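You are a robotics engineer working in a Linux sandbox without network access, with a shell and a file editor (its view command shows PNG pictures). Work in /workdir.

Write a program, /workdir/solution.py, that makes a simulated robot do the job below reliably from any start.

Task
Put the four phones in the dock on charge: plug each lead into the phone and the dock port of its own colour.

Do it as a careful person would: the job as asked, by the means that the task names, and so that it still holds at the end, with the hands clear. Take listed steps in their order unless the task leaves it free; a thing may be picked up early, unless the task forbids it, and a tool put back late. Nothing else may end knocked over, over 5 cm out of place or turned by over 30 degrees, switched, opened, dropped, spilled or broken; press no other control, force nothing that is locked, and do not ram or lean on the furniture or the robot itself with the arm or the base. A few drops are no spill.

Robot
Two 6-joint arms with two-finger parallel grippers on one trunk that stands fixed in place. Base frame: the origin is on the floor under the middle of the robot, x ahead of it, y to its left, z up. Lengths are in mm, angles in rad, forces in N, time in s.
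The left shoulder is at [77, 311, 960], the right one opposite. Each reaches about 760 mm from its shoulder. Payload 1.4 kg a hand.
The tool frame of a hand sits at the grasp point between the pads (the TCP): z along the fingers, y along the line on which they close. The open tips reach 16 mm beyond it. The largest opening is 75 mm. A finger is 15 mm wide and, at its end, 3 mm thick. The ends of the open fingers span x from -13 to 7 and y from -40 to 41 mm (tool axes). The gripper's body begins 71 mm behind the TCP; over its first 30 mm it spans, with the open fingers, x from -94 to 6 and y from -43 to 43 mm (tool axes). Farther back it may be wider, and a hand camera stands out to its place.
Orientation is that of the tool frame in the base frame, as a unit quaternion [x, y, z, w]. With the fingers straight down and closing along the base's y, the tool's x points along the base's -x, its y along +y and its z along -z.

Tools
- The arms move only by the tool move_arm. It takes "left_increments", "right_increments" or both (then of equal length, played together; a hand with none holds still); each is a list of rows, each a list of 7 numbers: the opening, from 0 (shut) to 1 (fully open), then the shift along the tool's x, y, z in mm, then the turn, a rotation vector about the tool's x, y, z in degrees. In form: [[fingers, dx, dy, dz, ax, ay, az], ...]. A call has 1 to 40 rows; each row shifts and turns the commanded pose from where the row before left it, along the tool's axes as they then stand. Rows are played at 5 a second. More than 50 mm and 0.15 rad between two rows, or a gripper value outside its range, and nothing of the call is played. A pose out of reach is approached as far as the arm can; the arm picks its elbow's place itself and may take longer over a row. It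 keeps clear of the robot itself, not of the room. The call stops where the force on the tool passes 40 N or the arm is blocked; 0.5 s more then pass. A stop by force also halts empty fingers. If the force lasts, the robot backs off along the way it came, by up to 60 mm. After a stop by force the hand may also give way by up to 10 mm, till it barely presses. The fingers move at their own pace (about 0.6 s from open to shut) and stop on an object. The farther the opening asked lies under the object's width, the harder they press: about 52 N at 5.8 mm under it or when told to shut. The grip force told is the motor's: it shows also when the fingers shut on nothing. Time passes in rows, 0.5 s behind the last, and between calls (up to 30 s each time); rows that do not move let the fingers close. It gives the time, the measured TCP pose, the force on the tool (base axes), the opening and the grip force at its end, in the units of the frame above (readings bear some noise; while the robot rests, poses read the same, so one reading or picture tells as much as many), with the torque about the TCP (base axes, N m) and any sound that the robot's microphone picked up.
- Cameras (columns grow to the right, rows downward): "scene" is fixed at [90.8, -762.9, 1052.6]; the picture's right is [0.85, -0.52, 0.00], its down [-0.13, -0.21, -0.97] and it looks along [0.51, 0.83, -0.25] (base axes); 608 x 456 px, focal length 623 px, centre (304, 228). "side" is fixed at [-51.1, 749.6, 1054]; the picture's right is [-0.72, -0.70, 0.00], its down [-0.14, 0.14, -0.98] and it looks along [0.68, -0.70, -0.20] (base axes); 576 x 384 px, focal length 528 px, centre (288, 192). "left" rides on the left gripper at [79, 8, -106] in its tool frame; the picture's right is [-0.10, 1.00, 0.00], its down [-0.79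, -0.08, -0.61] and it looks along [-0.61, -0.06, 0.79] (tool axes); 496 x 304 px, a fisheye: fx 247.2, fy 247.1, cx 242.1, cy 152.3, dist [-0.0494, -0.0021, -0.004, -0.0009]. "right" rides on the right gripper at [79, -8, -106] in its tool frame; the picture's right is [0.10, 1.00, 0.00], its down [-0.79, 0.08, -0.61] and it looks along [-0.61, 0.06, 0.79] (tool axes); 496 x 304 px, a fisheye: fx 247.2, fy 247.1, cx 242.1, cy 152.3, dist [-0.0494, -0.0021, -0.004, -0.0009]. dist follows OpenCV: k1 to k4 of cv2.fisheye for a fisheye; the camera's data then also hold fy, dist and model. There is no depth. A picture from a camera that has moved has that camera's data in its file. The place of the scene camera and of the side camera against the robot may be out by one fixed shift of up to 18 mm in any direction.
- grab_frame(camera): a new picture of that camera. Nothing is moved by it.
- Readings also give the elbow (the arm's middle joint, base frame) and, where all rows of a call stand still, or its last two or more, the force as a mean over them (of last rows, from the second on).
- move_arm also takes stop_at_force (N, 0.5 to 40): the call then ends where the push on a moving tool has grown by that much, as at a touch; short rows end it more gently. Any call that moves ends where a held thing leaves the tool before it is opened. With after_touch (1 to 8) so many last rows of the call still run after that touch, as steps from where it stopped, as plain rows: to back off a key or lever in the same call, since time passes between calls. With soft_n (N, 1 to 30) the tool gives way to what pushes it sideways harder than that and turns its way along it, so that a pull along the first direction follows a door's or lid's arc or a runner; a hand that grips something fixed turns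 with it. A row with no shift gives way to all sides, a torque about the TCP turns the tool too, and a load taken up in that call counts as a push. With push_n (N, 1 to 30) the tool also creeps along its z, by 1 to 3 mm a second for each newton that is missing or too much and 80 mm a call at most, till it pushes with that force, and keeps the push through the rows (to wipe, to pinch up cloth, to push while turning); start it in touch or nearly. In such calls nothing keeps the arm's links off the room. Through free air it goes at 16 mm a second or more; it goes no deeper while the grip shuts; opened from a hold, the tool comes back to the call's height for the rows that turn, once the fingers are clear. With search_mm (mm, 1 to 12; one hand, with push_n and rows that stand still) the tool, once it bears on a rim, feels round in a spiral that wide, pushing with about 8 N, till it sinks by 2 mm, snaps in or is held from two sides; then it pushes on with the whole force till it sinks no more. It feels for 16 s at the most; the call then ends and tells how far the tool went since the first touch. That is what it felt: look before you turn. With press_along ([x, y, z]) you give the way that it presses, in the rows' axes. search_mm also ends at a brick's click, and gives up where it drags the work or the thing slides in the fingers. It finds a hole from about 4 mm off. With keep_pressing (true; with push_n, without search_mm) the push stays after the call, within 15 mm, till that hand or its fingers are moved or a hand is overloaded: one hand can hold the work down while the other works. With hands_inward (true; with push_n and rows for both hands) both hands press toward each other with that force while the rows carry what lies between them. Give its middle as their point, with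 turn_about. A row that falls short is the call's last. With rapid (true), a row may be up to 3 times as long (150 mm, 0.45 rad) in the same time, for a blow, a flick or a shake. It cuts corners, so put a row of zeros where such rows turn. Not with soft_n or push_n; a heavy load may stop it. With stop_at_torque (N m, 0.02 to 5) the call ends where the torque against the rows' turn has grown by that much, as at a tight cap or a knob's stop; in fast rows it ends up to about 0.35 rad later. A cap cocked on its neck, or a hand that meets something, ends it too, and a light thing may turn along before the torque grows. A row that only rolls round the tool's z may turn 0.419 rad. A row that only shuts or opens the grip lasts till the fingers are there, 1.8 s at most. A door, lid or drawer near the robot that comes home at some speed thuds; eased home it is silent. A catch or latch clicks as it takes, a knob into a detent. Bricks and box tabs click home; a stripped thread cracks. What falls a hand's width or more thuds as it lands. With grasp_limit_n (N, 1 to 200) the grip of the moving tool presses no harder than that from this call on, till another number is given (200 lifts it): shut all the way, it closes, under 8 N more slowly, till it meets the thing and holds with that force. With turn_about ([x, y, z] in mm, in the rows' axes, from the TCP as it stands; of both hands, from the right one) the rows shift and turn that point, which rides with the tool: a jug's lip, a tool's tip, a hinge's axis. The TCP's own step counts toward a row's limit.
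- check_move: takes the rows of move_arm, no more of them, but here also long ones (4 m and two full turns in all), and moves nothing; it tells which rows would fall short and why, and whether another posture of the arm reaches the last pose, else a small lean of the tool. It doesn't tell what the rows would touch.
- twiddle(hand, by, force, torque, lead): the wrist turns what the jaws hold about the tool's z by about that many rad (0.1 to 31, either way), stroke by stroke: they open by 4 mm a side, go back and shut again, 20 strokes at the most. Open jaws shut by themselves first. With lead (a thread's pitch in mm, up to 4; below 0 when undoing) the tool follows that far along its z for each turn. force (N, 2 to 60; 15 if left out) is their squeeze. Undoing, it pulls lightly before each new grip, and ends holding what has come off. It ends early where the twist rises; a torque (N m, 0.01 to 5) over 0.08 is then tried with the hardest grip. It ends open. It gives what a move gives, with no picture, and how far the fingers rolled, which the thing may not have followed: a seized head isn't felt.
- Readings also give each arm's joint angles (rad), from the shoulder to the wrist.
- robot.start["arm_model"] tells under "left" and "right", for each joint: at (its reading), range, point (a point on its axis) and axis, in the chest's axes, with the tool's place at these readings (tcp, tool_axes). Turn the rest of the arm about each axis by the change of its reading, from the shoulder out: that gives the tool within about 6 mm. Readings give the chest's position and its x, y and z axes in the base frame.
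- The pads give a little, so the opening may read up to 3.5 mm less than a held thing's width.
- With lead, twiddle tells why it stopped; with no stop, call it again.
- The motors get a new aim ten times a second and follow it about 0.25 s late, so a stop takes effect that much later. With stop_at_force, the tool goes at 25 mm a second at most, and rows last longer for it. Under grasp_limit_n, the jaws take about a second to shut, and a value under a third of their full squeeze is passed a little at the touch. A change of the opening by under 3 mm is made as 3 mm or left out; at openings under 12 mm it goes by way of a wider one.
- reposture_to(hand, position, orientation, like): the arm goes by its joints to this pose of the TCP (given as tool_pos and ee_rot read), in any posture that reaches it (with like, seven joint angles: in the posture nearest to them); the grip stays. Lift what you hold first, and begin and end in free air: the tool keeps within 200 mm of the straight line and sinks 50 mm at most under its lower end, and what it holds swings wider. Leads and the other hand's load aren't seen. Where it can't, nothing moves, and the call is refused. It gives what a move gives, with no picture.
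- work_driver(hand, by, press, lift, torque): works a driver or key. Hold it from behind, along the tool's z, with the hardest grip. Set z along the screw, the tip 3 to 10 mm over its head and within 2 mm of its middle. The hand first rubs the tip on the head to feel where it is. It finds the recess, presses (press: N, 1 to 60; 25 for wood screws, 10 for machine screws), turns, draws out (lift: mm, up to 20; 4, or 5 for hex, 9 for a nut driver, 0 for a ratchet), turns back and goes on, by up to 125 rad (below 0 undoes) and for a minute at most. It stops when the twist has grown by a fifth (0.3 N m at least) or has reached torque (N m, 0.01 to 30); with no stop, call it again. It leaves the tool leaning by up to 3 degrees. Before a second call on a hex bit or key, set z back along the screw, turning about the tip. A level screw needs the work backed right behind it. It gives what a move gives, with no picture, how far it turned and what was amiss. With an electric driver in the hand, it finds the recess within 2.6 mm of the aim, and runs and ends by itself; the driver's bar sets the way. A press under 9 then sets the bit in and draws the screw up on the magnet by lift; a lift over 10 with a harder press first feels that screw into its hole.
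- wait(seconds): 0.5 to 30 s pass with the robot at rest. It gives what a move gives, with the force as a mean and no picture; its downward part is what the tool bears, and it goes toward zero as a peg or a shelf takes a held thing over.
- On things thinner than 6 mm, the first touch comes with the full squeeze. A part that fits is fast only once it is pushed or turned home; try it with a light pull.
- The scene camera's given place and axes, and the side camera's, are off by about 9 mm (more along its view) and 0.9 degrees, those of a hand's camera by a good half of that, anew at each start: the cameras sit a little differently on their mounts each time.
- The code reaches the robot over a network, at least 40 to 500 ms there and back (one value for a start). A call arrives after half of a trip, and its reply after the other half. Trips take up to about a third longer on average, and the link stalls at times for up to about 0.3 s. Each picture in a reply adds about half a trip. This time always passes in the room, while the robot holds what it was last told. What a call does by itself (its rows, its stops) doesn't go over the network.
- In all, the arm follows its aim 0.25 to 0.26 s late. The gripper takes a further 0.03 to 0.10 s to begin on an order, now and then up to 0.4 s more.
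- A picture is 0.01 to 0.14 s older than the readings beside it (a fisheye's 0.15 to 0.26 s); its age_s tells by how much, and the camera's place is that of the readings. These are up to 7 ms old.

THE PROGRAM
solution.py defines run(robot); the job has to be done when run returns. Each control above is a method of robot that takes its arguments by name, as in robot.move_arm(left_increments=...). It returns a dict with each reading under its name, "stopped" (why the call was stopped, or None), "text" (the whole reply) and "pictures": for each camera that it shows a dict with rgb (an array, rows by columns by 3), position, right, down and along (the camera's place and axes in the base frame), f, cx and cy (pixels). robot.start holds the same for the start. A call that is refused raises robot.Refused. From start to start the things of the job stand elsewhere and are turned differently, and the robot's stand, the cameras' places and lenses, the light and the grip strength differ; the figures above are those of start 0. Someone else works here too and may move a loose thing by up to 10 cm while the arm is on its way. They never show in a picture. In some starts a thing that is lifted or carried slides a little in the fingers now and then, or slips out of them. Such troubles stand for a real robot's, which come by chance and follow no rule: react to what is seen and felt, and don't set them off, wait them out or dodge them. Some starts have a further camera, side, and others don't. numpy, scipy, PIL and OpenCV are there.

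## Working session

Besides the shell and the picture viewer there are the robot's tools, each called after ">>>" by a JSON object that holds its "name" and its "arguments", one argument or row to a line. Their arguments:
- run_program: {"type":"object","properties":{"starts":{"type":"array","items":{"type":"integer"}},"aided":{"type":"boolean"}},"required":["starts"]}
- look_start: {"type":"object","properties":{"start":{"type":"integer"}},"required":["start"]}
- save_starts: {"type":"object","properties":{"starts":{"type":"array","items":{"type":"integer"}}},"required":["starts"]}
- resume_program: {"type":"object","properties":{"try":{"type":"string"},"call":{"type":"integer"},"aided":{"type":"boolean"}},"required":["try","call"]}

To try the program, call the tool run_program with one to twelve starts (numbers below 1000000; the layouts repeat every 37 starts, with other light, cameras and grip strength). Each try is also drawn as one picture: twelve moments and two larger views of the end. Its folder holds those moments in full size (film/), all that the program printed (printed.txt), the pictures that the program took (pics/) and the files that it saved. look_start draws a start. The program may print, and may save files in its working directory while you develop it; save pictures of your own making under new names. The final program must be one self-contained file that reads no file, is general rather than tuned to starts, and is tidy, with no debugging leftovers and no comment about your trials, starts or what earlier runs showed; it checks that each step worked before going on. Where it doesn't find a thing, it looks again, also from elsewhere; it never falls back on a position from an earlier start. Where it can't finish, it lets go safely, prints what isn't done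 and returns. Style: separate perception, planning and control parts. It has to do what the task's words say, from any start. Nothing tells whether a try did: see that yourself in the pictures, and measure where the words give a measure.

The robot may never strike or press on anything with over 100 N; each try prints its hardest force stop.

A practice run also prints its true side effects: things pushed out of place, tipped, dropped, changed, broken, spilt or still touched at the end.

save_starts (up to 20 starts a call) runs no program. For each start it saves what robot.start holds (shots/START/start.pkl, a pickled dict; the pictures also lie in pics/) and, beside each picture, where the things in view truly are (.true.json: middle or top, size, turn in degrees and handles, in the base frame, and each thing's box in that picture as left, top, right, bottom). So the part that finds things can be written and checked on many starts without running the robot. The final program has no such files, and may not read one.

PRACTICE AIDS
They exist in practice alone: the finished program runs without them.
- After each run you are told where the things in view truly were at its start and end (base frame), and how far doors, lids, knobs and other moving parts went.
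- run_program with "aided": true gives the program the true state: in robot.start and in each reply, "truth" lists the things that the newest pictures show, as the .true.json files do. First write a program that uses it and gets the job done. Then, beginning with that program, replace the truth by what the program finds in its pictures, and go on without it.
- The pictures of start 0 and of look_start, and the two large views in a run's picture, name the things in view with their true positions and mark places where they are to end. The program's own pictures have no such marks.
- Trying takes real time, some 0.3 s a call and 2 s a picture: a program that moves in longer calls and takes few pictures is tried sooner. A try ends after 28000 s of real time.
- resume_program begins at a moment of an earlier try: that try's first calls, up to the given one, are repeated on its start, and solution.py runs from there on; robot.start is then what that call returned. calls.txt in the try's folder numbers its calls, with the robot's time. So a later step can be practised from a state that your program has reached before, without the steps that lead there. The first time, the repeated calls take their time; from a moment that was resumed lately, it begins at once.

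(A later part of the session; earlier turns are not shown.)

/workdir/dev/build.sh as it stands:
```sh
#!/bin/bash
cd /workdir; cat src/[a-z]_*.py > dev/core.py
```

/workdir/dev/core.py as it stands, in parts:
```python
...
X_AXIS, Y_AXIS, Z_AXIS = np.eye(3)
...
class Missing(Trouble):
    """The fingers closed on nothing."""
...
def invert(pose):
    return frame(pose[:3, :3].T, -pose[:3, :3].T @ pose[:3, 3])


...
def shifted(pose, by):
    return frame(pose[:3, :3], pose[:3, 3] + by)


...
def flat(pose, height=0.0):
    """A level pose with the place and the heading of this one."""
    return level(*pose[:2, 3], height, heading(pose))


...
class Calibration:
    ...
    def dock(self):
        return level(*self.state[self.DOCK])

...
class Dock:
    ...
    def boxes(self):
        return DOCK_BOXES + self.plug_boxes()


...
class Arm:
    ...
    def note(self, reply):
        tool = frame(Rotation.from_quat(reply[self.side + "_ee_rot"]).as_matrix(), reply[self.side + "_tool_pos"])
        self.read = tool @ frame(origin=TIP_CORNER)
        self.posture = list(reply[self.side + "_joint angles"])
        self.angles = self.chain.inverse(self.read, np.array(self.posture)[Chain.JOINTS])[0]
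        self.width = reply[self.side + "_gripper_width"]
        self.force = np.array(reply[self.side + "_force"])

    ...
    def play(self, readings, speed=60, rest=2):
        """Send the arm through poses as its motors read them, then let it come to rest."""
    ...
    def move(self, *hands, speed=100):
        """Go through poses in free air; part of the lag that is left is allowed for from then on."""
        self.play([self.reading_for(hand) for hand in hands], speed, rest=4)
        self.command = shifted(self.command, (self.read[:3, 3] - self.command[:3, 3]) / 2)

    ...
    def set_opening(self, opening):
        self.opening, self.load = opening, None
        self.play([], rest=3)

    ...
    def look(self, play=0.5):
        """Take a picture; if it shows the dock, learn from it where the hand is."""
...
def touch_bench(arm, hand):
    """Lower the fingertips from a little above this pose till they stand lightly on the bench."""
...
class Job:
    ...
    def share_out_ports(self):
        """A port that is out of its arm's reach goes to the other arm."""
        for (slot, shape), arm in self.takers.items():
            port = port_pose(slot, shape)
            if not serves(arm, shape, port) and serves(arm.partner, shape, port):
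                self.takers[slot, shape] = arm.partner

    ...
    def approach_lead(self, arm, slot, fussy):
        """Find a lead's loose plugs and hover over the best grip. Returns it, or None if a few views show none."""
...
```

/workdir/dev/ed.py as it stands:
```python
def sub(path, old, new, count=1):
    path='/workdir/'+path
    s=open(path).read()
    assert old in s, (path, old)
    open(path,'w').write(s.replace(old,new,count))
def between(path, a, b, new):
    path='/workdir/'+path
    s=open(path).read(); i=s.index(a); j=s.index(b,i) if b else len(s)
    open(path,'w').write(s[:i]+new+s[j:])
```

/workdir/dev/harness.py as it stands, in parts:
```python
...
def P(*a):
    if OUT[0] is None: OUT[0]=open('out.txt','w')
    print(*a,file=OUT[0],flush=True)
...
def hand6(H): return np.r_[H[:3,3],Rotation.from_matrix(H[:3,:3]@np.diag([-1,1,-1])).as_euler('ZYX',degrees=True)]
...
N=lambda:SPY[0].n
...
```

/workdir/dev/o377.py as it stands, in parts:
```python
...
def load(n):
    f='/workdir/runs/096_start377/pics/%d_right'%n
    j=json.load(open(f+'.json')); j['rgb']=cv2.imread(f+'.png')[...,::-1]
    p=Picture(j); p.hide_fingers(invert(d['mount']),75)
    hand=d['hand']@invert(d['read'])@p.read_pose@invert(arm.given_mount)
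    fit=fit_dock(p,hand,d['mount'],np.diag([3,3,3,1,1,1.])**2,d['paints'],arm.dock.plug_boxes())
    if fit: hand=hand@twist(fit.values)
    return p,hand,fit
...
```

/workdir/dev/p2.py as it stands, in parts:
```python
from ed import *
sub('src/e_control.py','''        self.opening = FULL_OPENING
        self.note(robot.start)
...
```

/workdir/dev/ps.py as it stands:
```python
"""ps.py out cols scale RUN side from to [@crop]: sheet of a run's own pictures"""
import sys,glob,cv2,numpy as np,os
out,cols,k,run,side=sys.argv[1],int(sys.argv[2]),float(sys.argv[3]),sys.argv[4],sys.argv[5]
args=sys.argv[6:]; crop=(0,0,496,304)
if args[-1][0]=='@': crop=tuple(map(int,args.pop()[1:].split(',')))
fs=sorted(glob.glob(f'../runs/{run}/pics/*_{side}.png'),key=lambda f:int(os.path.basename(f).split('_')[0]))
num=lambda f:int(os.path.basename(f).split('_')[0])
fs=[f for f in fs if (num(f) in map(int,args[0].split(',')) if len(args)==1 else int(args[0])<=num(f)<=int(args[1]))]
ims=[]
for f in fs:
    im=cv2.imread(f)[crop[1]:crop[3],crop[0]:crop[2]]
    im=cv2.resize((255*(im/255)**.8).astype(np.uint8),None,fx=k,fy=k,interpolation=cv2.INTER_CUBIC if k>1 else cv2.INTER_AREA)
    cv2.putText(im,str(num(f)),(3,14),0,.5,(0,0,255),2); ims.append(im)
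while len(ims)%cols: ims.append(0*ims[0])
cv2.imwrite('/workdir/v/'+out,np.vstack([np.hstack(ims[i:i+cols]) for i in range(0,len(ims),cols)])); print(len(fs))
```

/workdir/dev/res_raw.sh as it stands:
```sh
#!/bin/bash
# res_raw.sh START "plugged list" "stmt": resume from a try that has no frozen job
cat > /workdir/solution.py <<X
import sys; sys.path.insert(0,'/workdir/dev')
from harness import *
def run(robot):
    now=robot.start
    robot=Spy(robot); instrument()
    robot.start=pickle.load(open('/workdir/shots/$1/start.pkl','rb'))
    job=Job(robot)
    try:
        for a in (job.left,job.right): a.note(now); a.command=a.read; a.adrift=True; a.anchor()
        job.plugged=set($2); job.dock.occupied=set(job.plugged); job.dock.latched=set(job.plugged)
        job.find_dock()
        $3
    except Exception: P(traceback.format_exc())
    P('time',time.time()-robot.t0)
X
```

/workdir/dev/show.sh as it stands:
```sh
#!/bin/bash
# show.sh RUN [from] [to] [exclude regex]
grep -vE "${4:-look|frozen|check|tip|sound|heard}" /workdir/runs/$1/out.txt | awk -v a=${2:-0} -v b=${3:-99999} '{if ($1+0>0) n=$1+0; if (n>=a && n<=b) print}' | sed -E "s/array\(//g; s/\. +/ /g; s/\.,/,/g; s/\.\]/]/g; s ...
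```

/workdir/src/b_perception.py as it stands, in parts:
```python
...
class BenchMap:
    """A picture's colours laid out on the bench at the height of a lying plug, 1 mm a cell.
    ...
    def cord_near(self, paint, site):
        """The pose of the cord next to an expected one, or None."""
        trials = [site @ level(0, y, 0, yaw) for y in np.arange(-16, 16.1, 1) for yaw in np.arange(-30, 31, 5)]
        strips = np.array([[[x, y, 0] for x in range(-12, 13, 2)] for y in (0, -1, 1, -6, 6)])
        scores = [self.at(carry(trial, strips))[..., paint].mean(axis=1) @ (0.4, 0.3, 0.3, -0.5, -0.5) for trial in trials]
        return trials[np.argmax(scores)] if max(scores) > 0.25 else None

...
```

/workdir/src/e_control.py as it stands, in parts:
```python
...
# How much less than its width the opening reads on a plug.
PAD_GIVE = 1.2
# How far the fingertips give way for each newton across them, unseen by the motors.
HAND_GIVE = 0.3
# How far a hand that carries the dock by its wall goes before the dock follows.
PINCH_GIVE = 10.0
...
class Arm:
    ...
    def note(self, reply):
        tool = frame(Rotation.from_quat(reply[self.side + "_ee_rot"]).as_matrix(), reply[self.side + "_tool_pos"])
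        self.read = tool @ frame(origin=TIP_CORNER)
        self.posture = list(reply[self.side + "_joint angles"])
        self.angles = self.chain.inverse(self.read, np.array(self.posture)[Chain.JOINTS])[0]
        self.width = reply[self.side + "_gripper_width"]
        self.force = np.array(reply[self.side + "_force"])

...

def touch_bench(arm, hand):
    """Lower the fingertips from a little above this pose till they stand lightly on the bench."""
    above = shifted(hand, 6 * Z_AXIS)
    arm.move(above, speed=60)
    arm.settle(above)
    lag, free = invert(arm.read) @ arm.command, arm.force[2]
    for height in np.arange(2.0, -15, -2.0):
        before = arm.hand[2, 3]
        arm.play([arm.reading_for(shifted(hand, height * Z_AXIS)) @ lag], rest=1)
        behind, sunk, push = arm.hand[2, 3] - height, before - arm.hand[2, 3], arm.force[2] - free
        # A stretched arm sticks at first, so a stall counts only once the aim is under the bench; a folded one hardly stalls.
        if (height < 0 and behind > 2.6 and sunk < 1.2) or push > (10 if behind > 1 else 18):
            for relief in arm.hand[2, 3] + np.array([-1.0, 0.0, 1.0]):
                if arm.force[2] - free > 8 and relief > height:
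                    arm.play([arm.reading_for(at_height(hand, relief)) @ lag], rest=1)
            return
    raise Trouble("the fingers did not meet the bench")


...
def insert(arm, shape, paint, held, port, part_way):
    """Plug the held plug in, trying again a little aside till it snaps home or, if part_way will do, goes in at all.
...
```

View /workdir/v/f414.png

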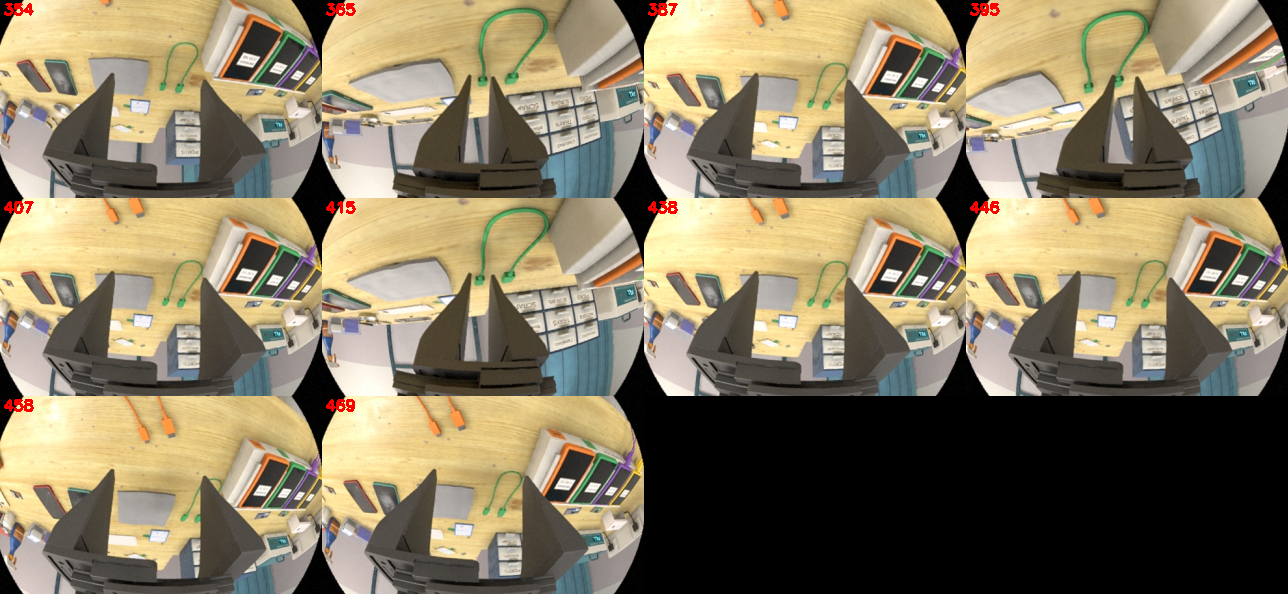

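View /workdir/v/g414.png

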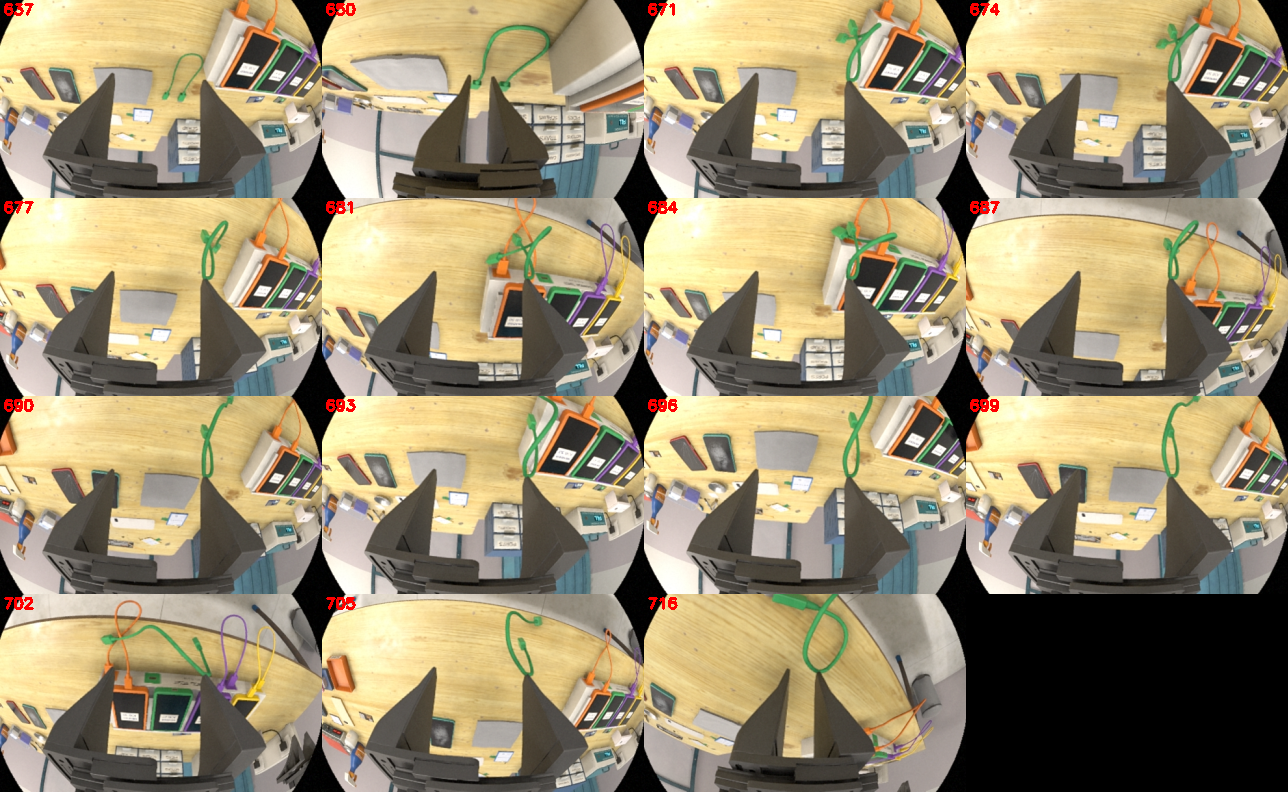

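```bash
cd /workdir; grep -n "pinch" dev/harness.py; grep -h -A4 -B1 "pinch" runs/0[6-9]*/out.txt | grep -vE "frozen|look" | cut -c1-150 | tail -70; sed -n '305,392p' runs/103_start414/calls.txt | grep -v check_move | awk '{printf "%s:%s:%s ", $1,$2,substr($4,1,4)}'; cd dev; python3 - <<'X'
import cv2,glob,numpy as np,os
ims=[]
for s in [404,415]:
    fs=sorted([f for f in glob.glob(f'../runs/103_start{s}/pics/*right.png')],key=lambda f:int(os.path.basename(f).split('_')[0]))
    for f in fs[-2:]:
        im=cv2.resize(cv2.imread(f)[30:170,150:350],None,fx=3,fy=3,interpolation=cv2.INTER_CUBIC); cv2.putText(im,str(s),(3,16),0,.6,(0,0,255),2); ims.append(im)
cv2.imwrite('../v/e103.png',np.vstack([np.hstack(ims[i:i+2]) for i in range(0,4,2)]))
X
```

```text
130:    wrap(core,'pinch_cord',lambda r,a,g:P(N(),'pinched',a.width))
   565 plugs green [('slim', array([ -35., -293.,    4.,  -61.]), 0.88, 320)]
--
   58 touch [-65.  352.    0.4  73.7 -18.1   0.1] aim [-64.5 351.8] [-1.   0.4  7.8]
59 pinched 1.4
   67 touch [-50.  469.7   0.8  68.4 -17.6   0.5] aim [-50.1 470.4] [-1.7 -0.4  6.7]
69 put down [-50.1 470.4   0.   68.6 -18.    0. ]
   74 plugs purple [('wide', array([195., 273.,   4., -30.]), 0.9, 368), ('slim', array([175., 236.,   4., -29.]), 0.81, 359)]
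74 under dock [-68.9 143.9]
--
   442 touch [ -12.8 -275.4    0.6  -52.9  -17.8   -0.1] aim [ -12.6 -275.5] [-0.4  0.1  5.1]
443 pinched 3.2
   452 touch [ -61.6 -251.5    0.9  -57.8  -17.7   -0.6] aim [ -60.4 -251.5] [-1.3 -0.2  4.8]
454 put down [ -60.4 -251.5    0.   -58.1  -18.     0. ]
   459 plugs green [('slim', array([ -36., -288.,    4.,  -55.]), 0.85, 316)]
--
   418 touch [  -5.5 -290.7    0.6  -59.4  -17.7   -0.2] aim [  -6.2 -290.3] [-3.3  0.8  4.9]
419 pinched 11.9
   426 touch [ -67.3 -233.3    0.9  -59.4  -18.1   -0.6] aim [ -67.  -232.2] [0.4 0.3 6. ]
428 put down [ -67.  -232.2    0.   -59.4  -18.     0. ]
   433 plugs green []
--
   388 touch [ 132.8 -214.9    1.3  -12.3  -29.5   10.1] aim [ 132.5 -214.3] [-4.5 -1.5  4.4]
389 pinched 1.0
   398 touch [  -7.9 -234.9    2.   -12.5  -29.7   10.5] aim [  -7.7 -234.8] [ 0.6  0.2 -0.1]
400 put down [  -7.7 -234.8    1.7  -12.4  -29.6   10.4]
   405 plugs green [('wide', array([  94., -230.,    4.,   -2.]), 0.92, 305), ('slim', array([ 121., -258.,    4.,    6.]), 0.96, 319)]
--
   392 touch [  -4.4 -293.6    1.5  -60.9  -18.     0.1] aim [  -4.1 -293.4] [-1.8  0.   6.7]
393 pinched 3.6
   399 touch [  -4.3 -243.9    1.1  -61.   -18.4   -0.2] aim [  -5.  -243.9] [-3.5 -1.2  7.7]
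401 put down [  -5.  -243.9    0.   -61.   -18.     0. ]
   408 plugs green [('slim', array([  19., -279.,    4.,  -48.]), 0.93, 323)]
--
   66 touch [   9.9 -227.6    0.4   75.2  -18.2   -0.1] aim [  10.6 -228.2] [1.9 0.1 6.6]
67 pinched 1.3
   77 touch [ -28.1 -348.4    0.2   75.1  -18.    -0. ] aim [ -27.9 -348.5] [-2.1  0.2  3.4]
79 put down [ -27.9 -348.5    0.    75.   -18.     0. ]
   84 plugs green [('wide', array([ 235., -230.,    4.,   -8.]), 0.83, 387), ('slim', array([ 228., -271.,    4.,   -7.]), 0.68, 378)]
84 under dock [-17.9 103.9]
--
   439 touch [  -1.1 -290.5    0.3  -54.2  -17.9    0.1] aim [  -0.9 -291.2] [1.1 0.  7. ]
440 pinched 3.0
   449 touch [ -45.4 -246.3    1.1  -58.9  -17.8   -0.3] aim [ -45.1 -247. ] [0.8 0.2 5.3]
451 put down [ -45.1 -247.     0.   -59.5  -18.    -0. ]
   456 plugs green [('slim', array([ -12., -284.,    4.,  -51.]), 0.87, 318)]
--
   333 touch [ 224.5 -200.    -1.4   11.2  -40.1   -0. ] aim [ 224.1 -200.4] [-6.6 -1.2  3.2]
334 pinched 0.0
   342 touch [  86.8 -255.2   -2.1   11.3  -40.1    0. ] aim [  86.  -255.3] [-5.5  0.8  7.1]
344 put down [  86.  -255.3    0.    11.4  -40.     0. ]
   349 plugs green [('wide', array([ 142., -214.,    4.,   36.]), 0.82, 334), ('slim', array([ 201., -246.,    4.,   29.]), 0.74, 367)]
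--
   212 touch [ 57.7 214.4   2.1  -8.7 -17.7  -9.5] aim [ 57.6 213.8] [-3.9 -0.6  5.3]
213 pinched 0.0
   218 touch [-66.4 266.    1.9  -8.5 -17.7  -9.7] aim [-65.9 265.7] [-3.4 -0.6  8.5]
220 put down [-65.9 265.7   1.7  -8.8 -17.8  -9.5]
   225 plugs purple [('wide', array([160., 228.,   4., -18.]), 0.92, 351)]
--
   244 touch [ 47.6 218.2   0.1 -13.1 -29.9  -0.2] aim [ 48.6 218.6] [-3.8 -0.2  7.3]
245 pinched 0.0
   251 touch [-12.7 259.2   1.3 -18.5 -30.   -0.2] aim [-13.  259.7] [-2.7 -0.6  6.7]
253 put down [-13.  259.7   0.  -18.4 -30.    0. ]
   258 plugs purple [('wide', array([105., 243.,   4., -29.]), 0.88, 317), ('slim', array([ 83., 213.,   4., -29.]), 0.91, 312)]
--
   57 touch [-63.9 353.6   1.   68.5 -17.9  -0.1] aim [-63.8 353.4] [-2.2  0.3  6.8]
58 pinched 0.5
   66 touch [-50.3 472.3   1.1  68.4 -17.8   0.2] aim [-50.5 472.4] [0.7 0.4 6.3]
68 put down [-50.5 472.4   0.   68.4 -18.    0. ]
   73 plugs purple [('wide', array([197., 273.,   4., -31.]), 0.9, 359), ('slim', array([176., 236.,   4., -31.]), 0.78, 349)]
73 under dock [-70.8 143.4]
306:521.7:move 307:522.7:repo 309:525.7:move 310:526.0:grab 320:541.1:move 321:541.5:grab 322:544.1:move 323:545.4:move 324:546.6:move 325:547.9:move 326:549.5:move 327:558.3:move 328:559.5:move 329:561.4:move 330:562.6:move 331:563.8:move 332:565.1:move 333:566.3:move 334:567.6:move 335:569.3:move 336:571.5:move 338:574.2:move 340:579.0:move 341:579.3:grab 348:590.0:move 349:590.3:grab 351:593.4:move 353:597.5:move 355:601.1:move 356:601.5:grab 358:605.2:move 360:608.1:move 361:608.5:grab 367:618.9:move 368:619.2:grab 369:621.6:move 370:622.9:move 371:624.2:move 372:625.6:move 373:626.9:move 374:628.1:move 375:629.4:move 376:631.1:move 377:639.9:move 378:641.1:move 379:643.0:move 380:644.2:move 381:645.4:move 382:646.7:move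 383:647.9:move 384:649.5:move 385:651.8:move 387:654.4:move 389:659.1:move 390:659.5:grab 
```

View /workdir/v/e103.png

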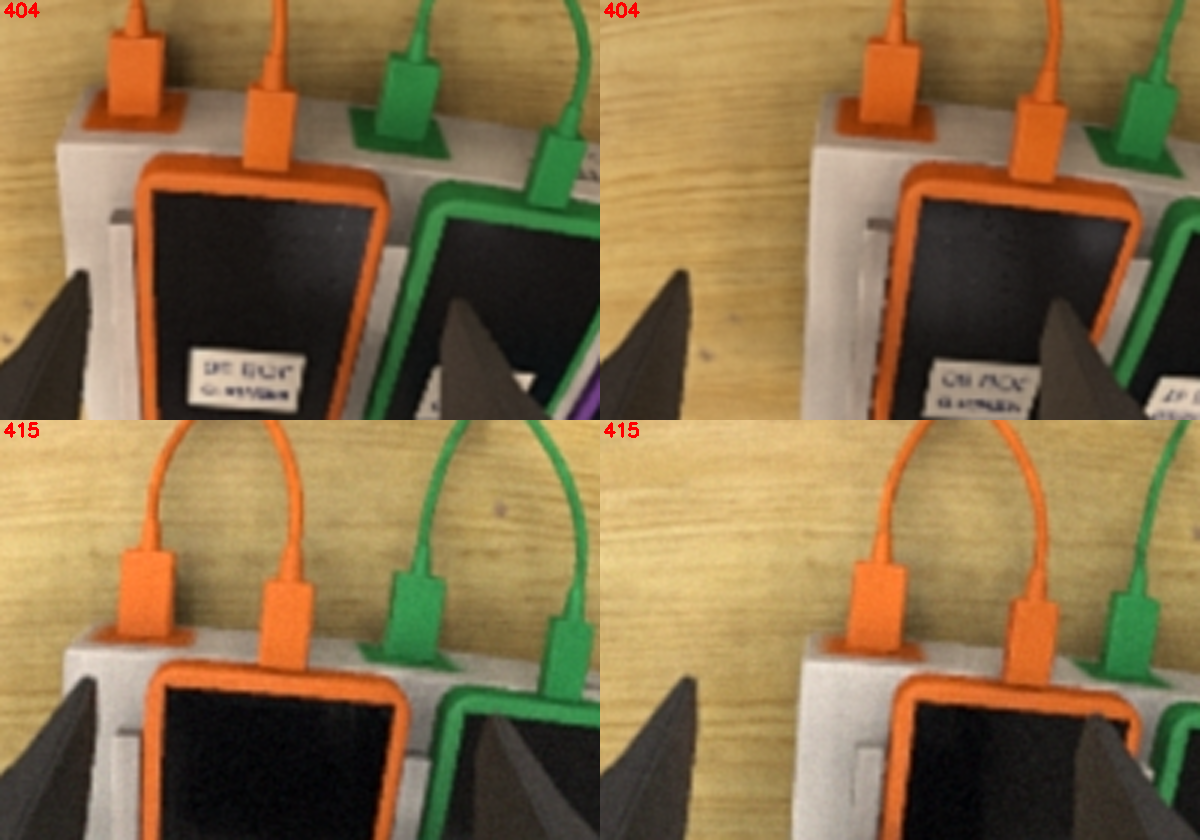

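View /workdir/runs/103_start404/film.png

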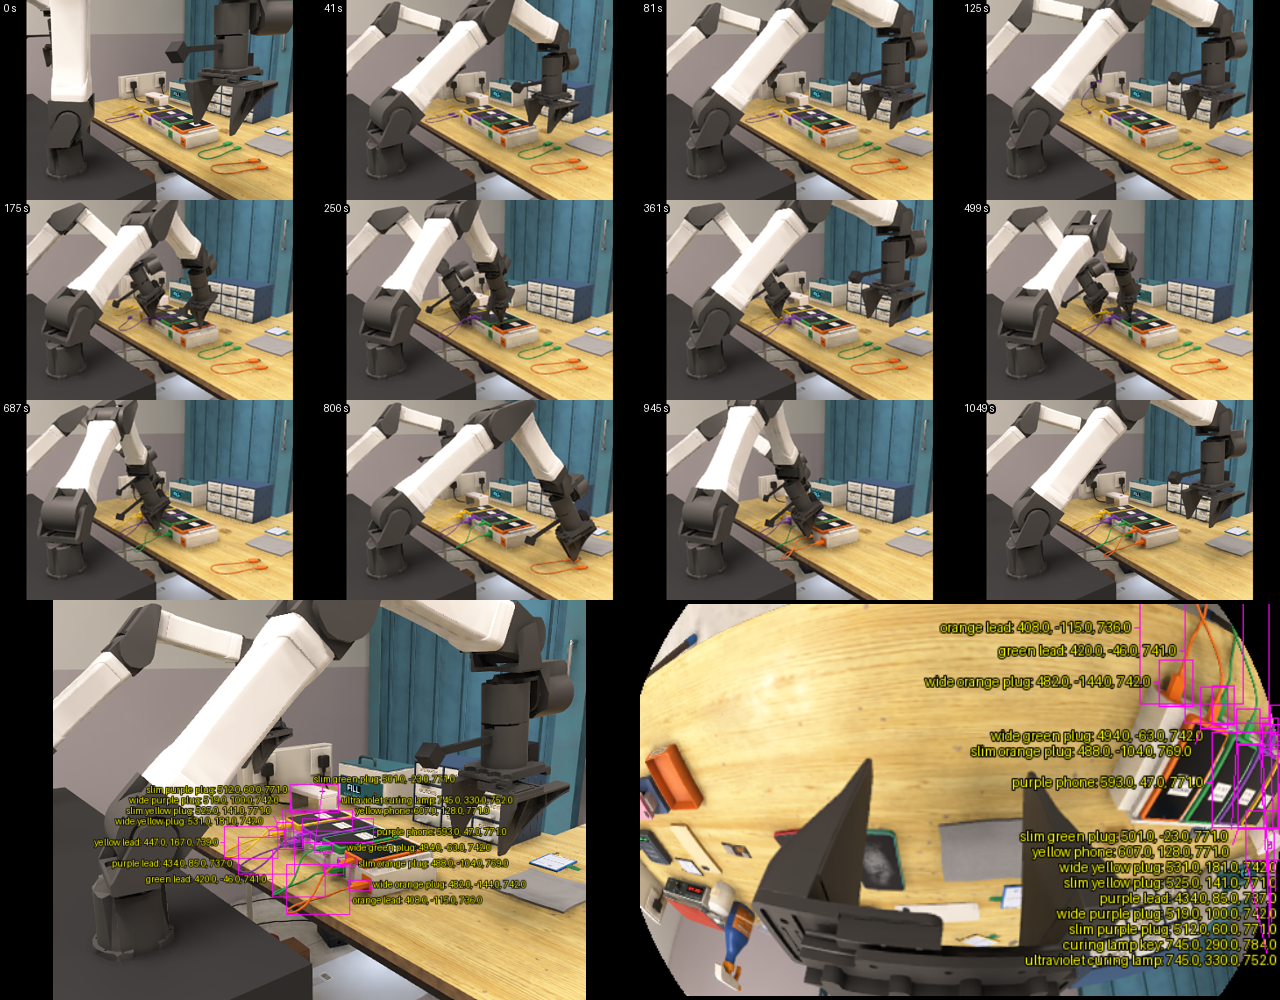

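>>> {"name": "save_starts", "arguments": {
  "starts": [414]
}}

```text
shots/414: start.pkl, pics/000_scene.true.json, pics/000_right.true.json, pics/000_left.true.json, pics/000_side.true.json
```

```bash
cd /workdir; sed -n 1,60p dev/harness.py | cut -c1-200; cat > dev/pinch_exp.py <<'X'
from harness import *
import harness
def experiment(job,robot,plan):
    arm=job.right
    job.share_out_ports()
    grip=job.approach_lead(arm,2,True)
    P('grip',grip.kind,hand6(grip.hand))
    def state(tag):
        r=robot.move_arm(right_increments=[[arm.opening/75]+[0.0]*6]); arm.note(r)
        P(tag,'asked',arm.opening,'w',r['right_gripper_width'],'grip',r['right_grasp_force'],'hand',hand6(arm.hand),'F',arm.force)
    hover=arm.hand
    for asked,extra in plan:
        site=flat(grip.hand)
        found=BenchMap(arm.look(),arm.camera,arm.dock.boxes(),site[:3,3],50).cord_near(grip.plug.paint,site)
        if found is None: P('no cord'); break
        hand=found@invert(site)@grip.hand
        touch_bench(arm,hand)
        if extra: arm.play([shifted(arm.command,-extra*Z_AXIS)],rest=1)
        arm.set_opening(asked); state('pinch')
        arm.move(shifted(hand,12*Z_AXIS),speed=60); state('  lifted'); arm.look()
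        arm.move(shifted(hand,3*Z_AXIS),speed=60)
        arm.set_opening(16); arm.move(hover)
X
bash dev/res_raw.sh 414 "[(s,k) for s in (0,1) for k in (WIDE,SLIM)]" "import pinch_exp; pinch_exp.experiment(job,robot,[(2.5,0),(2.5,0),(1.5,0),(2.5,3),(1.5,3),(0,0),(0,3)])"
```

```text
"""dev only: wraps the robot and the program's steps to log them"""
import sys,pickle,time,traceback,functools
sys.path.insert(0,'/workdir/dev')
import core
from core import *
np.set_printoptions(precision=1,suppress=True,linewidth=220)
OUT=[None]; SPY=[None]; KEEP=[True]
def P(*a):
    if OUT[0] is None: OUT[0]=open('out.txt','w')
    print(*a,file=OUT[0],flush=True)
class Spy:
    def __init__(s,robot):
        s.robot=robot; s.start=robot.start; s.Refused=robot.Refused; s.n=0; s.T={}; s.last=robot.start; s.upd(robot.start); s.t0=time.time(); s.pics=0; SPY[0]=s
    def upd(s,r):
        for t in r.get('truth',[]): s.T[t['name']]=t
    def __getattr__(s,name):
        f=getattr(s.robot,name)
        def g(**k):
            r=f(**k); s.n+=1; s.upd(r)
            if 'left_tool_pos' in r: s.last=r
            if r.get('stopped') or 'out of reach' in r['text'] and name=='move_arm': P('   !!',s.n,r.get('stopped'),[l for l in r['text'].split('\n') if 'reach' in l])
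            if name=='check_move' and 'fall short' in r['text']: P('      check',s.n,r['text'][:160].replace('\n',' '))
            if True:
                for l in r['text'].split('\n'):
                    if 'sound' in l or 'heard' in l: P('      ',s.n,l[:120])
            return r
        return g
    def show(s,name):
        t=s.T.get(name); d=s.T.get('charging dock')
        if not t or not d: return None
        D=level(*d['centre'][:2],720,d['yaw']+90)@level(-72,0,0)
        return carry(invert(D),t['centre']).round(0),round((t.get('yaw',0)-d['yaw']+180)%360-180),t.get('tilt')
def dump(name,obj):
    pickle.dump(obj,open(name+'.pkl','wb'))
def keep(arm,picture,tag,**more):
    dump('%03d_%s'%(arm.robot.n,tag),dict(data=picture.data,hand=arm.hand,mount=arm.mount,width=arm.width,read=arm.read,angles=arm.angles,truth=dict(arm.robot.T),dock=arm.calibration.dock,paints=arm.d
_init=Picture.__init__
def init(self,data): _init(self,data); self.data=data
Picture.__init__=init
def pose6(T): return np.r_[T[:3,3],Rotation.from_matrix(T[:3,:3]).as_euler('ZYX',degrees=True)]
def hand6(H): return np.r_[H[:3,3],Rotation.from_matrix(H[:3,:3]@np.diag([-1,1,-1])).as_euler('ZYX',degrees=True)]
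def freeze(name,job,**more):
    arms=[job.left,job.right]; r=arms[0].robot
    for a in arms: a.robot=None
    tried,job.tried=job.tried,[]
    dump(name,dict(job=job,n=r.n,**more))
    job.tried=tried
    for a in arms: a.robot=r
    P('frozen',name,'at call',r.n)
def thaw(path,spy):
    d=pickle.load(open(path,'rb')); j=d['job']
    for a in (j.left,j.right): a.robot=spy; a.adrift=getattr(a,'adrift',False); a.posture=spy.start[a.side+'_joint angles']
    j.plugged,j.dock.occupied,j.dock.latched=({(s,WIDE if sh==WIDE else SLIM) for s,sh in S} for S in (j.plugged,j.dock.occupied,j.dock.latched))
    if not hasattr(j,'takers'): j.takers={(s,h):j.own_arm(s) for s in range(4) for h in (WIDE,SLIM)}
    j.takers={(s,WIDE if h==WIDE else SLIM):a for (s,h),a in j.takers.items()}
    j.tried=[]; j.combs=0; j.dock.popped=False
    spy.n=d['n']; return d
def wrap(owner,name,after=None,before=None):
    if not hasattr(owner,name): return
    f=getattr(owner,name)
```

```bash
cd /workdir; bash dev/res_raw.sh 414 "[]" "import pinch_exp; pinch_exp.experiment(job,robot,[(2.5,0),(2.5,0),(1.5,0),(2.5,3),(1.5,3),(0,0),(0,3)])"; head -4 runs/103_start414/calls.txt
```

```text
1 0.3 s check_move
2 4.4 s move_arm
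3 4.8 s check_move
4 7.4 s move_arm
```

>>> {"name": "resume_program", "arguments": {
  "try": "103_start414",
  "call": 2
}}

```text
start 414: the program ran to its end; ended at 140 s after 95 calls; force stops 0; side effects: ch green lead is still touched; picture: runs/105_start414/film.png
truly, at the start (base frame, mm): yellow lead middle [501.0, 459.0, 722.0]; wide yellow plug middle [589.0, 454.0, 724.0], turned -108.0 degrees; slim yellow plug middle [577.0, 413.0, 724.0], turned -108.0 degrees; purple lead middle [427.0, 392.0, 722.0]; wide purple plug middle [514.0, 382.0, 724.0], turned -110.0 degrees; slim purple plug middle [500.0, 343.0, 724.0], turned -110.0 degrees; green lead middle [675.0, -97.0, 722.0]; wide green plug middle [761.0, -77.0, 724.0], turned -91.0 degrees; slim green plug middle [761.0, -119.0, 724.0], turned -91.0 degrees; orange lead middle [455.0, -267.0, 722.0]; wide orange plug middle [522.0, -210.0, 724.0], turned -63.0 degrees; slim orange plug middle [541.0, -247.0, 724.0], turned -63.0 degrees; yellow phone middle [562.0, 242.0, 771.0], turned -87.0 degrees; purple phone middle [566.0, 160.0, 771.0], turned -87.0 degrees; orange phone middle [574.0, -4.0, 771.0], turned -87.0 degrees; green phone middle [570.0, 78.0, 771.0], turned -87.0 degrees
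truly, at the end (base frame, mm): yellow lead middle [501.0, 459.0, 722.0]; wide yellow plug middle [589.0, 454.0, 724.0], turned -108.0 degrees; slim yellow plug middle [577.0, 413.0, 724.0], turned -108.0 degrees; purple lead middle [427.0, 392.0, 722.0]; wide purple plug middle [514.0, 382.0, 724.0], turned -110.0 degrees; slim purple plug middle [500.0, 343.0, 724.0], turned -110.0 degrees; green lead middle [676.0, -101.0, 723.0]; wide green plug middle [761.0, -77.0, 724.0], turned -90.0 degrees; slim green plug middle [763.0, -120.0, 724.0], turned -93.0 degrees; orange lead middle [455.0, -267.0, 722.0]; wide orange plug middle [522.0, -210.0, 724.0], turned -63.0 degrees; slim orange plug middle [541.0, -247.0, 724.0], turned -63.0 degrees; microfibre cloth middle [746.0, -227.0, 723.0], its own corners [[815.0, -294.0, 723.0], [811.0, -164.0, 725.0], [681.0, -162.0, 723.0], [685.0, -292.0, 723.0]], 100% lying open; orange phone middle [574.0, -4.0, 771.0], turned -87.0 degrees; yellow phone middle [562.0, 242.0, 771.0], turned -87.0 degrees; green phone middle [570.0, 78.0, 771.0], turned -87.0 degrees
truly, parts that move: curing lamp key slides from 0 (shut) to 2 (open) mm: -0 at the start, -0 to -0 on the way, -0 at the end
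```

```bash
cd /workdir; cp bak/core_102.py solution.py; W=220 bash dev/show.sh 105_start414 0 9999 "look|frozen|check" | tail -40; cd dev; python3 ps.py h414.png 4 1.3 105_start414 right 60 200 @130,0,370,170
```

```text
20 located left [495.5 120.1 716.5 3.3 -0 0.1 0.6 0.1 0.6 -0.5] [-1.4 -3.4 -0.4]
40 located right [518.1 120.3 702.2 2.8 0.5 1.3 0.5 -5.4 0.8 1.9] [-1.4 2.9 12.5]
42 takers llllrrrr
 45 plugs green [(wide, [266, -208, 4, -3], 0.77, 413), (slim, [263, -250, 4, -1], 0.8, 405)]
 45 plan grip wide fussy None
 46 plan shift wide fussy None
 46 plan pull wide fussy None
 46 plan grip wide None
 47 plan shift wide None
 47 plan pull wide None
 47 plan grip slim fussy None
 48 plan shift slim fussy None
 51 plan pull slim fussy None
 51 plan grip slim None
 52 plan shift slim None
 55 plan pull slim [147 -248 0 -6 -40 0] 16.0 [-37 -298 0 -6 -40 0]
grip pull [147.5 -247.9 0 -5.6 -40 0 ]
pinch asked 2.5 w 2.9 grip 7.3 hand [149.3 -246.2 -0.2 -5.7 -40.4 0 ] F [-5.5 -1.2 5.5]
 lifted asked 2.5 w 2.9 grip 7.5 hand [148.5 -246.1 10.9 -5.5 -40.2 -0.1] F [3 1.1 -1.2]
pinch asked 2.5 w 2.9 grip 6.6 hand [147.2 -249.2 0.4 -5.3 -40 -0.4] F [-5.2 -2 4.3]
 lifted asked 2.5 w 2.9 grip 7.0 hand [146.9 -248.9 10.6 -5.3 -40 -0.4] F [2.3 0.7 -1.5]
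 !! 95 stopped in row 3 (right hand): the held thing left the tool; the commanded pose is now the measured one []
Traceback (most recent call last):
 File "solution.py", line 12, in run
 import pinch_exp; pinch_exp.experiment(job,robot,[(2.5,0),(2.5,0),(1.5,0),(2.5,3),(1.5,3),(0,0),(0,3)]
 ~~~~~~~~~~~~~~~~~~~~^^^^^^^^^^^^^^^^^^^^^^^^^^^^^^^^^^^^^^^^^^^^^^^^^^^^^^^^^^^^^^^^^
 File "/workdir/dev/pinch_exp.py", line 19, in experiment
 arm.set_opening(asked); state(pinch)
 ~~~~~~~~~~~~~~~^^^^^^^
 File "/workdir/dev/core.py", line 1412, in set_opening
 self.play([], rest=3)
 ~~~~~~~~~^^^^^^^^^^^^
 File "/workdir/dev/core.py", line 1332, in play
 raise Trouble(f"the {self.side} arm stopped short ({reply[stopped] or out of reach})")
core.Trouble: the right arm stopped short (stopped in row 3 (right hand): the held thing left the tool; the commanded pose is now the measured one)

time 70.40951347351074
5
```

View /workdir/v/h414.png

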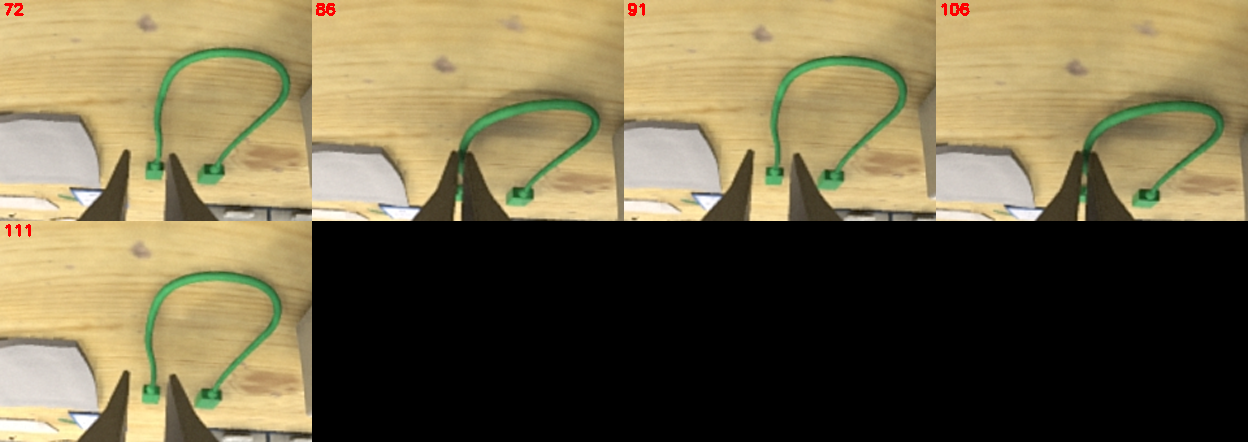

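```bash
cd /workdir; cat > dev/ed_tmp.py <<'X'
import sys; sys.path.insert(0,'dev')
from ed import *
sub('src/e_control.py','''PAD_GIVE = 1.2
''','''PAD_GIVE = 1.2
# The fingers close on a cord only to this opening, as a harder pinch squeezes it out; they feel it by more than this force.
CORD_PINCH, CORD_SQUEEZE = 2.5, 2.0
''')
sub('src/e_control.py','''        self.width = reply[self.side + "_gripper_width"]
''','''        self.width, self.squeeze = reply[self.side + "_gripper_width"], reply[self.side + "_grasp_force"]
''')
sub('src/e_control.py','''    touch_bench(arm, hand)
    arm.set_opening(0)
''','''    touch_bench(arm, hand)
    arm.set_opening(CORD_PINCH)
    if arm.squeeze < CORD_SQUEEZE:
        arm.set_opening(grip.opening)
        raise Missing("the fingers missed the cord")
''')
sub('dev/harness.py',"P(N(),'pinched',a.width)","P(N(),'pinched',a.width,a.squeeze)")
X
python3 dev/ed_tmp.py; bash dev/build.sh; bash dev/res_raw.sh 414 "[]" "job.connect(2)"; grep -l "pinched" runs/09[0-9]*/out.txt runs/08[0-9]*/out.txt | head -20; python3 - <<'X'
import pickle
print([k for k in pickle.load(open('/workdir/shots/414/start.pkl','rb')) if 'grasp' in k])
X
```

```text
runs/080_start194/out.txt
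runs/080_start198/out.txt
runs/080_start205/out.txt
runs/080_start220/out.txt
runs/080_start221/out.txt
runs/080_start224/out.txt
runs/087_start328/out.txt
runs/087_start329/out.txt
runs/087_start330/out.txt
runs/087_start332/out.txt
runs/087_start333/out.txt
runs/087_start334/out.txt
runs/087_start335/out.txt
['left_grasp_force', 'right_grasp_force']
```

>>> {"name": "resume_program", "arguments": {
  "try": "103_start414",
  "call": 2
}}

```text
start 414: the program ran to its end; ended at 315 s after 184 calls; force stops 0; side effects: none; picture: runs/106_start414/film.png
truly, at the start (base frame, mm): yellow lead middle [501.0, 459.0, 722.0]; wide yellow plug middle [589.0, 454.0, 724.0], turned -108.0 degrees; slim yellow plug middle [577.0, 413.0, 724.0], turned -108.0 degrees; purple lead middle [427.0, 392.0, 722.0]; wide purple plug middle [514.0, 382.0, 724.0], turned -110.0 degrees; slim purple plug middle [500.0, 343.0, 724.0], turned -110.0 degrees; green lead middle [675.0, -97.0, 722.0]; wide green plug middle [761.0, -77.0, 724.0], turned -91.0 degrees; slim green plug middle [761.0, -119.0, 724.0], turned -91.0 degrees; orange lead middle [455.0, -267.0, 722.0]; wide orange plug middle [522.0, -210.0, 724.0], turned -63.0 degrees; slim orange plug middle [541.0, -247.0, 724.0], turned -63.0 degrees; yellow phone middle [562.0, 242.0, 771.0], turned -87.0 degrees; purple phone middle [566.0, 160.0, 771.0], turned -87.0 degrees; orange phone middle [574.0, -4.0, 771.0], turned -87.0 degrees; green phone middle [570.0, 78.0, 771.0], turned -87.0 degrees
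truly, at the end (base frame, mm): yellow lead middle [501.0, 459.0, 722.0]; wide yellow plug middle [589.0, 454.0, 724.0], turned -108.0 degrees; slim yellow plug middle [577.0, 413.0, 724.0], turned -108.0 degrees; purple lead middle [427.0, 392.0, 722.0]; wide purple plug middle [514.0, 382.0, 724.0], turned -110.0 degrees; slim purple plug middle [500.0, 343.0, 724.0], turned -110.0 degrees; green lead middle [412.0, 50.0, 739.0]; wide green plug middle [490.0, 33.0, 742.0], turned -87.0 degrees; slim green plug middle [488.0, 74.0, 771.0], turned -87.0 degrees; orange lead middle [455.0, -267.0, 722.0]; wide orange plug middle [522.0, -210.0, 724.0], turned -63.0 degrees; slim orange plug middle [541.0, -247.0, 724.0], turned -63.0 degrees; orange phone middle [574.0, -4.0, 771.0], turned -87.0 degrees; yellow phone middle [562.0, 242.0, 771.0], turned -87.0 degrees; green phone middle [571.0, 78.0, 771.0], turned -87.0 degrees; curing lamp key middle [745.0, 390.0, 784.0], slid to -0.0 (shut 0.0, open 2.0)
truly, parts that move: curing lamp key slides from 0 (shut) to 2 (open) mm: -0 at the start, -0 to -0 on the way, -0 at the end
```

>>> {"name": "save_starts", "arguments": {
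  "starts": [401,406]
}}

```text
shots/401: start.pkl, pics/000_scene.true.json, pics/000_right.true.json, pics/000_left.true.json, pics/000_side.true.json
shots/406: start.pkl, pics/000_scene.true.json, pics/000_right.true.json, pics/000_left.true.json, pics/000_side.true.json
```

```bash
cd /workdir; bash dev/show.sh 106_start414 40 9999 | grep -E "pinch|put down|plugs|seated|Setback" ; bash dev/res_raw.sh 401 "[]" "job.take_lead_off(0,1); park(job.left); job.left.look()"
```

```text
 45 plugs green [(wide, [266, -208, 4, -1], 0.69, 412), (slim, [263, -250, 3, -2], 0.88, 405)]
63 pinched 3.1 8.6
72 put down [-37 -298.2 0 -6.7 -40 0 ]
 77 plugs green [(wide, [93, -237, 4, 9], 0.91, 286), (slim, [83, -289, 4, 4], 0.91, 276)]
 80 plugs green [(slim, [82, -288, 3, 4], 0.64, 150), (wide, [94, -237, 3, 8], 0.84, 162)]
131 seated wide green 0.0 (0.95, 0.95)
 134 plugs green [(slim, [-17, -271, 3, -46], 0.9, 281)]
 137 plugs green [(slim, [-16, -272, 3, -47], 0.84, 164)]
184 seated slim green 0 (1.0, 1.0)
```

>>> {"name": "resume_program", "arguments": {
  "try": "102_start401",
  "call": 2
}}

```text
start 401: the program ran to its end; ended at 58 s after 48 calls; force stops 0; side effects: none; picture: runs/108_start401/film.png
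truly, at the start (base frame, mm): yellow lead middle [530.0, 440.0, 722.0]; wide yellow plug middle [594.0, 498.0, 724.0], turned -64.0 degrees; slim yellow plug middle [617.0, 463.0, 724.0], turned -61.0 degrees; purple lead middle [510.0, 407.0, 724.0]; wide purple plug middle [599.0, 414.0, 725.0], turned -99.0 degrees; slim purple plug middle [591.0, 373.0, 724.0], turned -99.0 degrees; green lead middle [471.0, -125.0, 722.0]; wide green plug middle [558.0, -111.0, 724.0], turned -95.0 degrees; slim green plug middle [555.0, -153.0, 724.0], turned -95.0 degrees; orange lead middle [503.0, -205.0, 722.0]; wide orange plug middle [591.0, -210.0, 724.0], turned -107.0 degrees; slim orange plug middle [579.0, -250.0, 724.0], turned -107.0 degrees; yellow phone middle [551.0, 242.0, 771.0], turned -88.0 degrees; purple phone middle [554.0, 160.0, 771.0], turned -88.0 degrees; green phone middle [556.0, 79.0, 771.0], turned -88.0 degrees; charging dock middle [558.0, 120.0, 748.0], turned -88.0 degrees
truly, at the end (base frame, mm): yellow lead middle [530.0, 440.0, 722.0]; wide yellow plug middle [594.0, 498.0, 724.0], turned -64.0 degrees; slim yellow plug middle [617.0, 463.0, 724.0], turned -61.0 degrees; purple lead middle [510.0, 407.0, 724.0]; wide purple plug middle [599.0, 414.0, 725.0], turned -99.0 degrees; slim purple plug middle [591.0, 373.0, 724.0], turned -99.0 degrees; green lead middle [471.0, -125.0, 722.0]; wide green plug middle [558.0, -111.0, 724.0], turned -95.0 degrees; slim green plug middle [555.0, -153.0, 724.0], turned -95.0 degrees; orange lead middle [503.0, -205.0, 722.0]; wide orange plug middle [591.0, -210.0, 724.0], turned -107.0 degrees; slim orange plug middle [579.0, -250.0, 724.0], turned -107.0 degrees; yellow phone middle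 [551.0, 242.0, 771.0], turned -88.0 degrees; curing lamp key middle [695.0, 390.0, 784.0], slid to -0.0 (shut 0.0, open 2.0); ultraviolet curing lamp middle [695.0, 430.0, 752.0], turned -90.0 degrees; microfibre cloth middle [696.0, -227.0, 723.0], its own corners [[765.0, -294.0, 723.0], [761.0, -164.0, 725.0], [631.0, -162.0, 723.0], [635.0, -292.0, 723.0]], 100% lying open
truly, parts that move: curing lamp key slides from 0 (shut) to 2 (open) mm: -0 at the start, -0 to -0 on the way, -0 at the end
```

```bash
cd /workdir; grep -E "^(5|6)[0-9] pinched" runs/08[0-9]*/out.txt runs/07[0-9]*/out.txt | awk -F'start|/' '{print $0, $3%37}'; ls shots | tr '\n' ' '
```

```text
runs/080_start224/out.txt:59 pinched 1.4 2
runs/087_start332/out.txt:67 pinched 1.3 36
runs/087_start335/out.txt:58 pinched 0.5 2
runs/073_start150/out.txt:58 pinched 1.2 2
runs/076_start139/out.txt:59 pinched 1.1 28
runs/079_start187/out.txt:59 pinched 0.7 2
0 1 10 11 12 13 14 15 16 17 18 19 2 20 21 22 23 24 25 26 27 28 29 3 30 31 319 32 33 34 347 35 353 357 36 373 377 389 393 4 401 406 414 5 6 7 8 9 
```

```bash
cd /workdir; bash dev/res_raw.sh 406 "[]" "job.take_lead_off(3,2); park(job.right); job.right.look()"
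```

```text
(no output)
```

>>> {"name": "resume_program", "arguments": {
  "try": "103_start406",
  "call": 2
}}

```text
start 406: the program ran to its end; ended at 79 s after 63 calls; force stops 0; side effects: none; picture: runs/109_start406/film.png
truly, at the start (base frame, mm): yellow lead middle [399.0, 353.0, 722.0]; wide yellow plug middle [464.0, 413.0, 724.0], turned -61.0 degrees; slim yellow plug middle [484.0, 376.0, 724.0], turned -61.0 degrees; purple lead middle [478.0, 300.0, 722.0]; wide purple plug middle [560.0, 332.0, 724.0], turned -83.0 degrees; slim purple plug middle [566.0, 290.0, 724.0], turned -83.0 degrees; green lead middle [534.0, -157.0, 722.0]; wide green plug middle [622.0, -150.0, 724.0], turned -99.0 degrees; slim green plug middle [616.0, -191.0, 724.0], turned -99.0 degrees; orange lead middle [469.0, -165.0, 723.0]; wide orange plug middle [556.0, -153.0, 725.0], turned -95.0 degrees; slim orange plug middle [552.0, -195.0, 724.0], turned -95.0 degrees; yellow phone middle [467.0, 198.0, 771.0], turned -89.0 degrees; teal phone middle [665.0, -440.0, 724.0], turned 86.0 degrees
truly, at the end (base frame, mm): yellow lead middle [399.0, 353.0, 722.0]; wide yellow plug middle [464.0, 413.0, 724.0], turned -61.0 degrees; slim yellow plug middle [484.0, 376.0, 724.0], turned -61.0 degrees; purple lead middle [478.0, 300.0, 722.0]; wide purple plug middle [560.0, 332.0, 724.0], turned -83.0 degrees; slim purple plug middle [566.0, 290.0, 724.0], turned -83.0 degrees; green lead middle [534.0, -157.0, 722.0]; wide green plug middle [622.0, -150.0, 724.0], turned -99.0 degrees; slim green plug middle [616.0, -191.0, 724.0], turned -99.0 degrees; orange lead middle [466.0, -166.0, 723.0]; wide orange plug middle [552.0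, -152.0, 725.0], turned -96.0 degrees; slim orange plug middle [550.0, -195.0, 724.0], turned -93.0 degrees; orange phone middle [470.0, -48.0, 771.0], turned -89.0 degrees; green phone middle [469.0, 34.0, 771.0], turned -89.0 degrees; yellow phone middle [467.0, 198.0, 771.0], turned -89.0 degrees; charging dock middle [472.0, 75.0, 748.0], turned -89.0 degrees
truly, parts that move: curing lamp key slides from 0 (shut) to 2 (open) mm: -0 at the start, -0 to -0 on the way, -0 at the end
```

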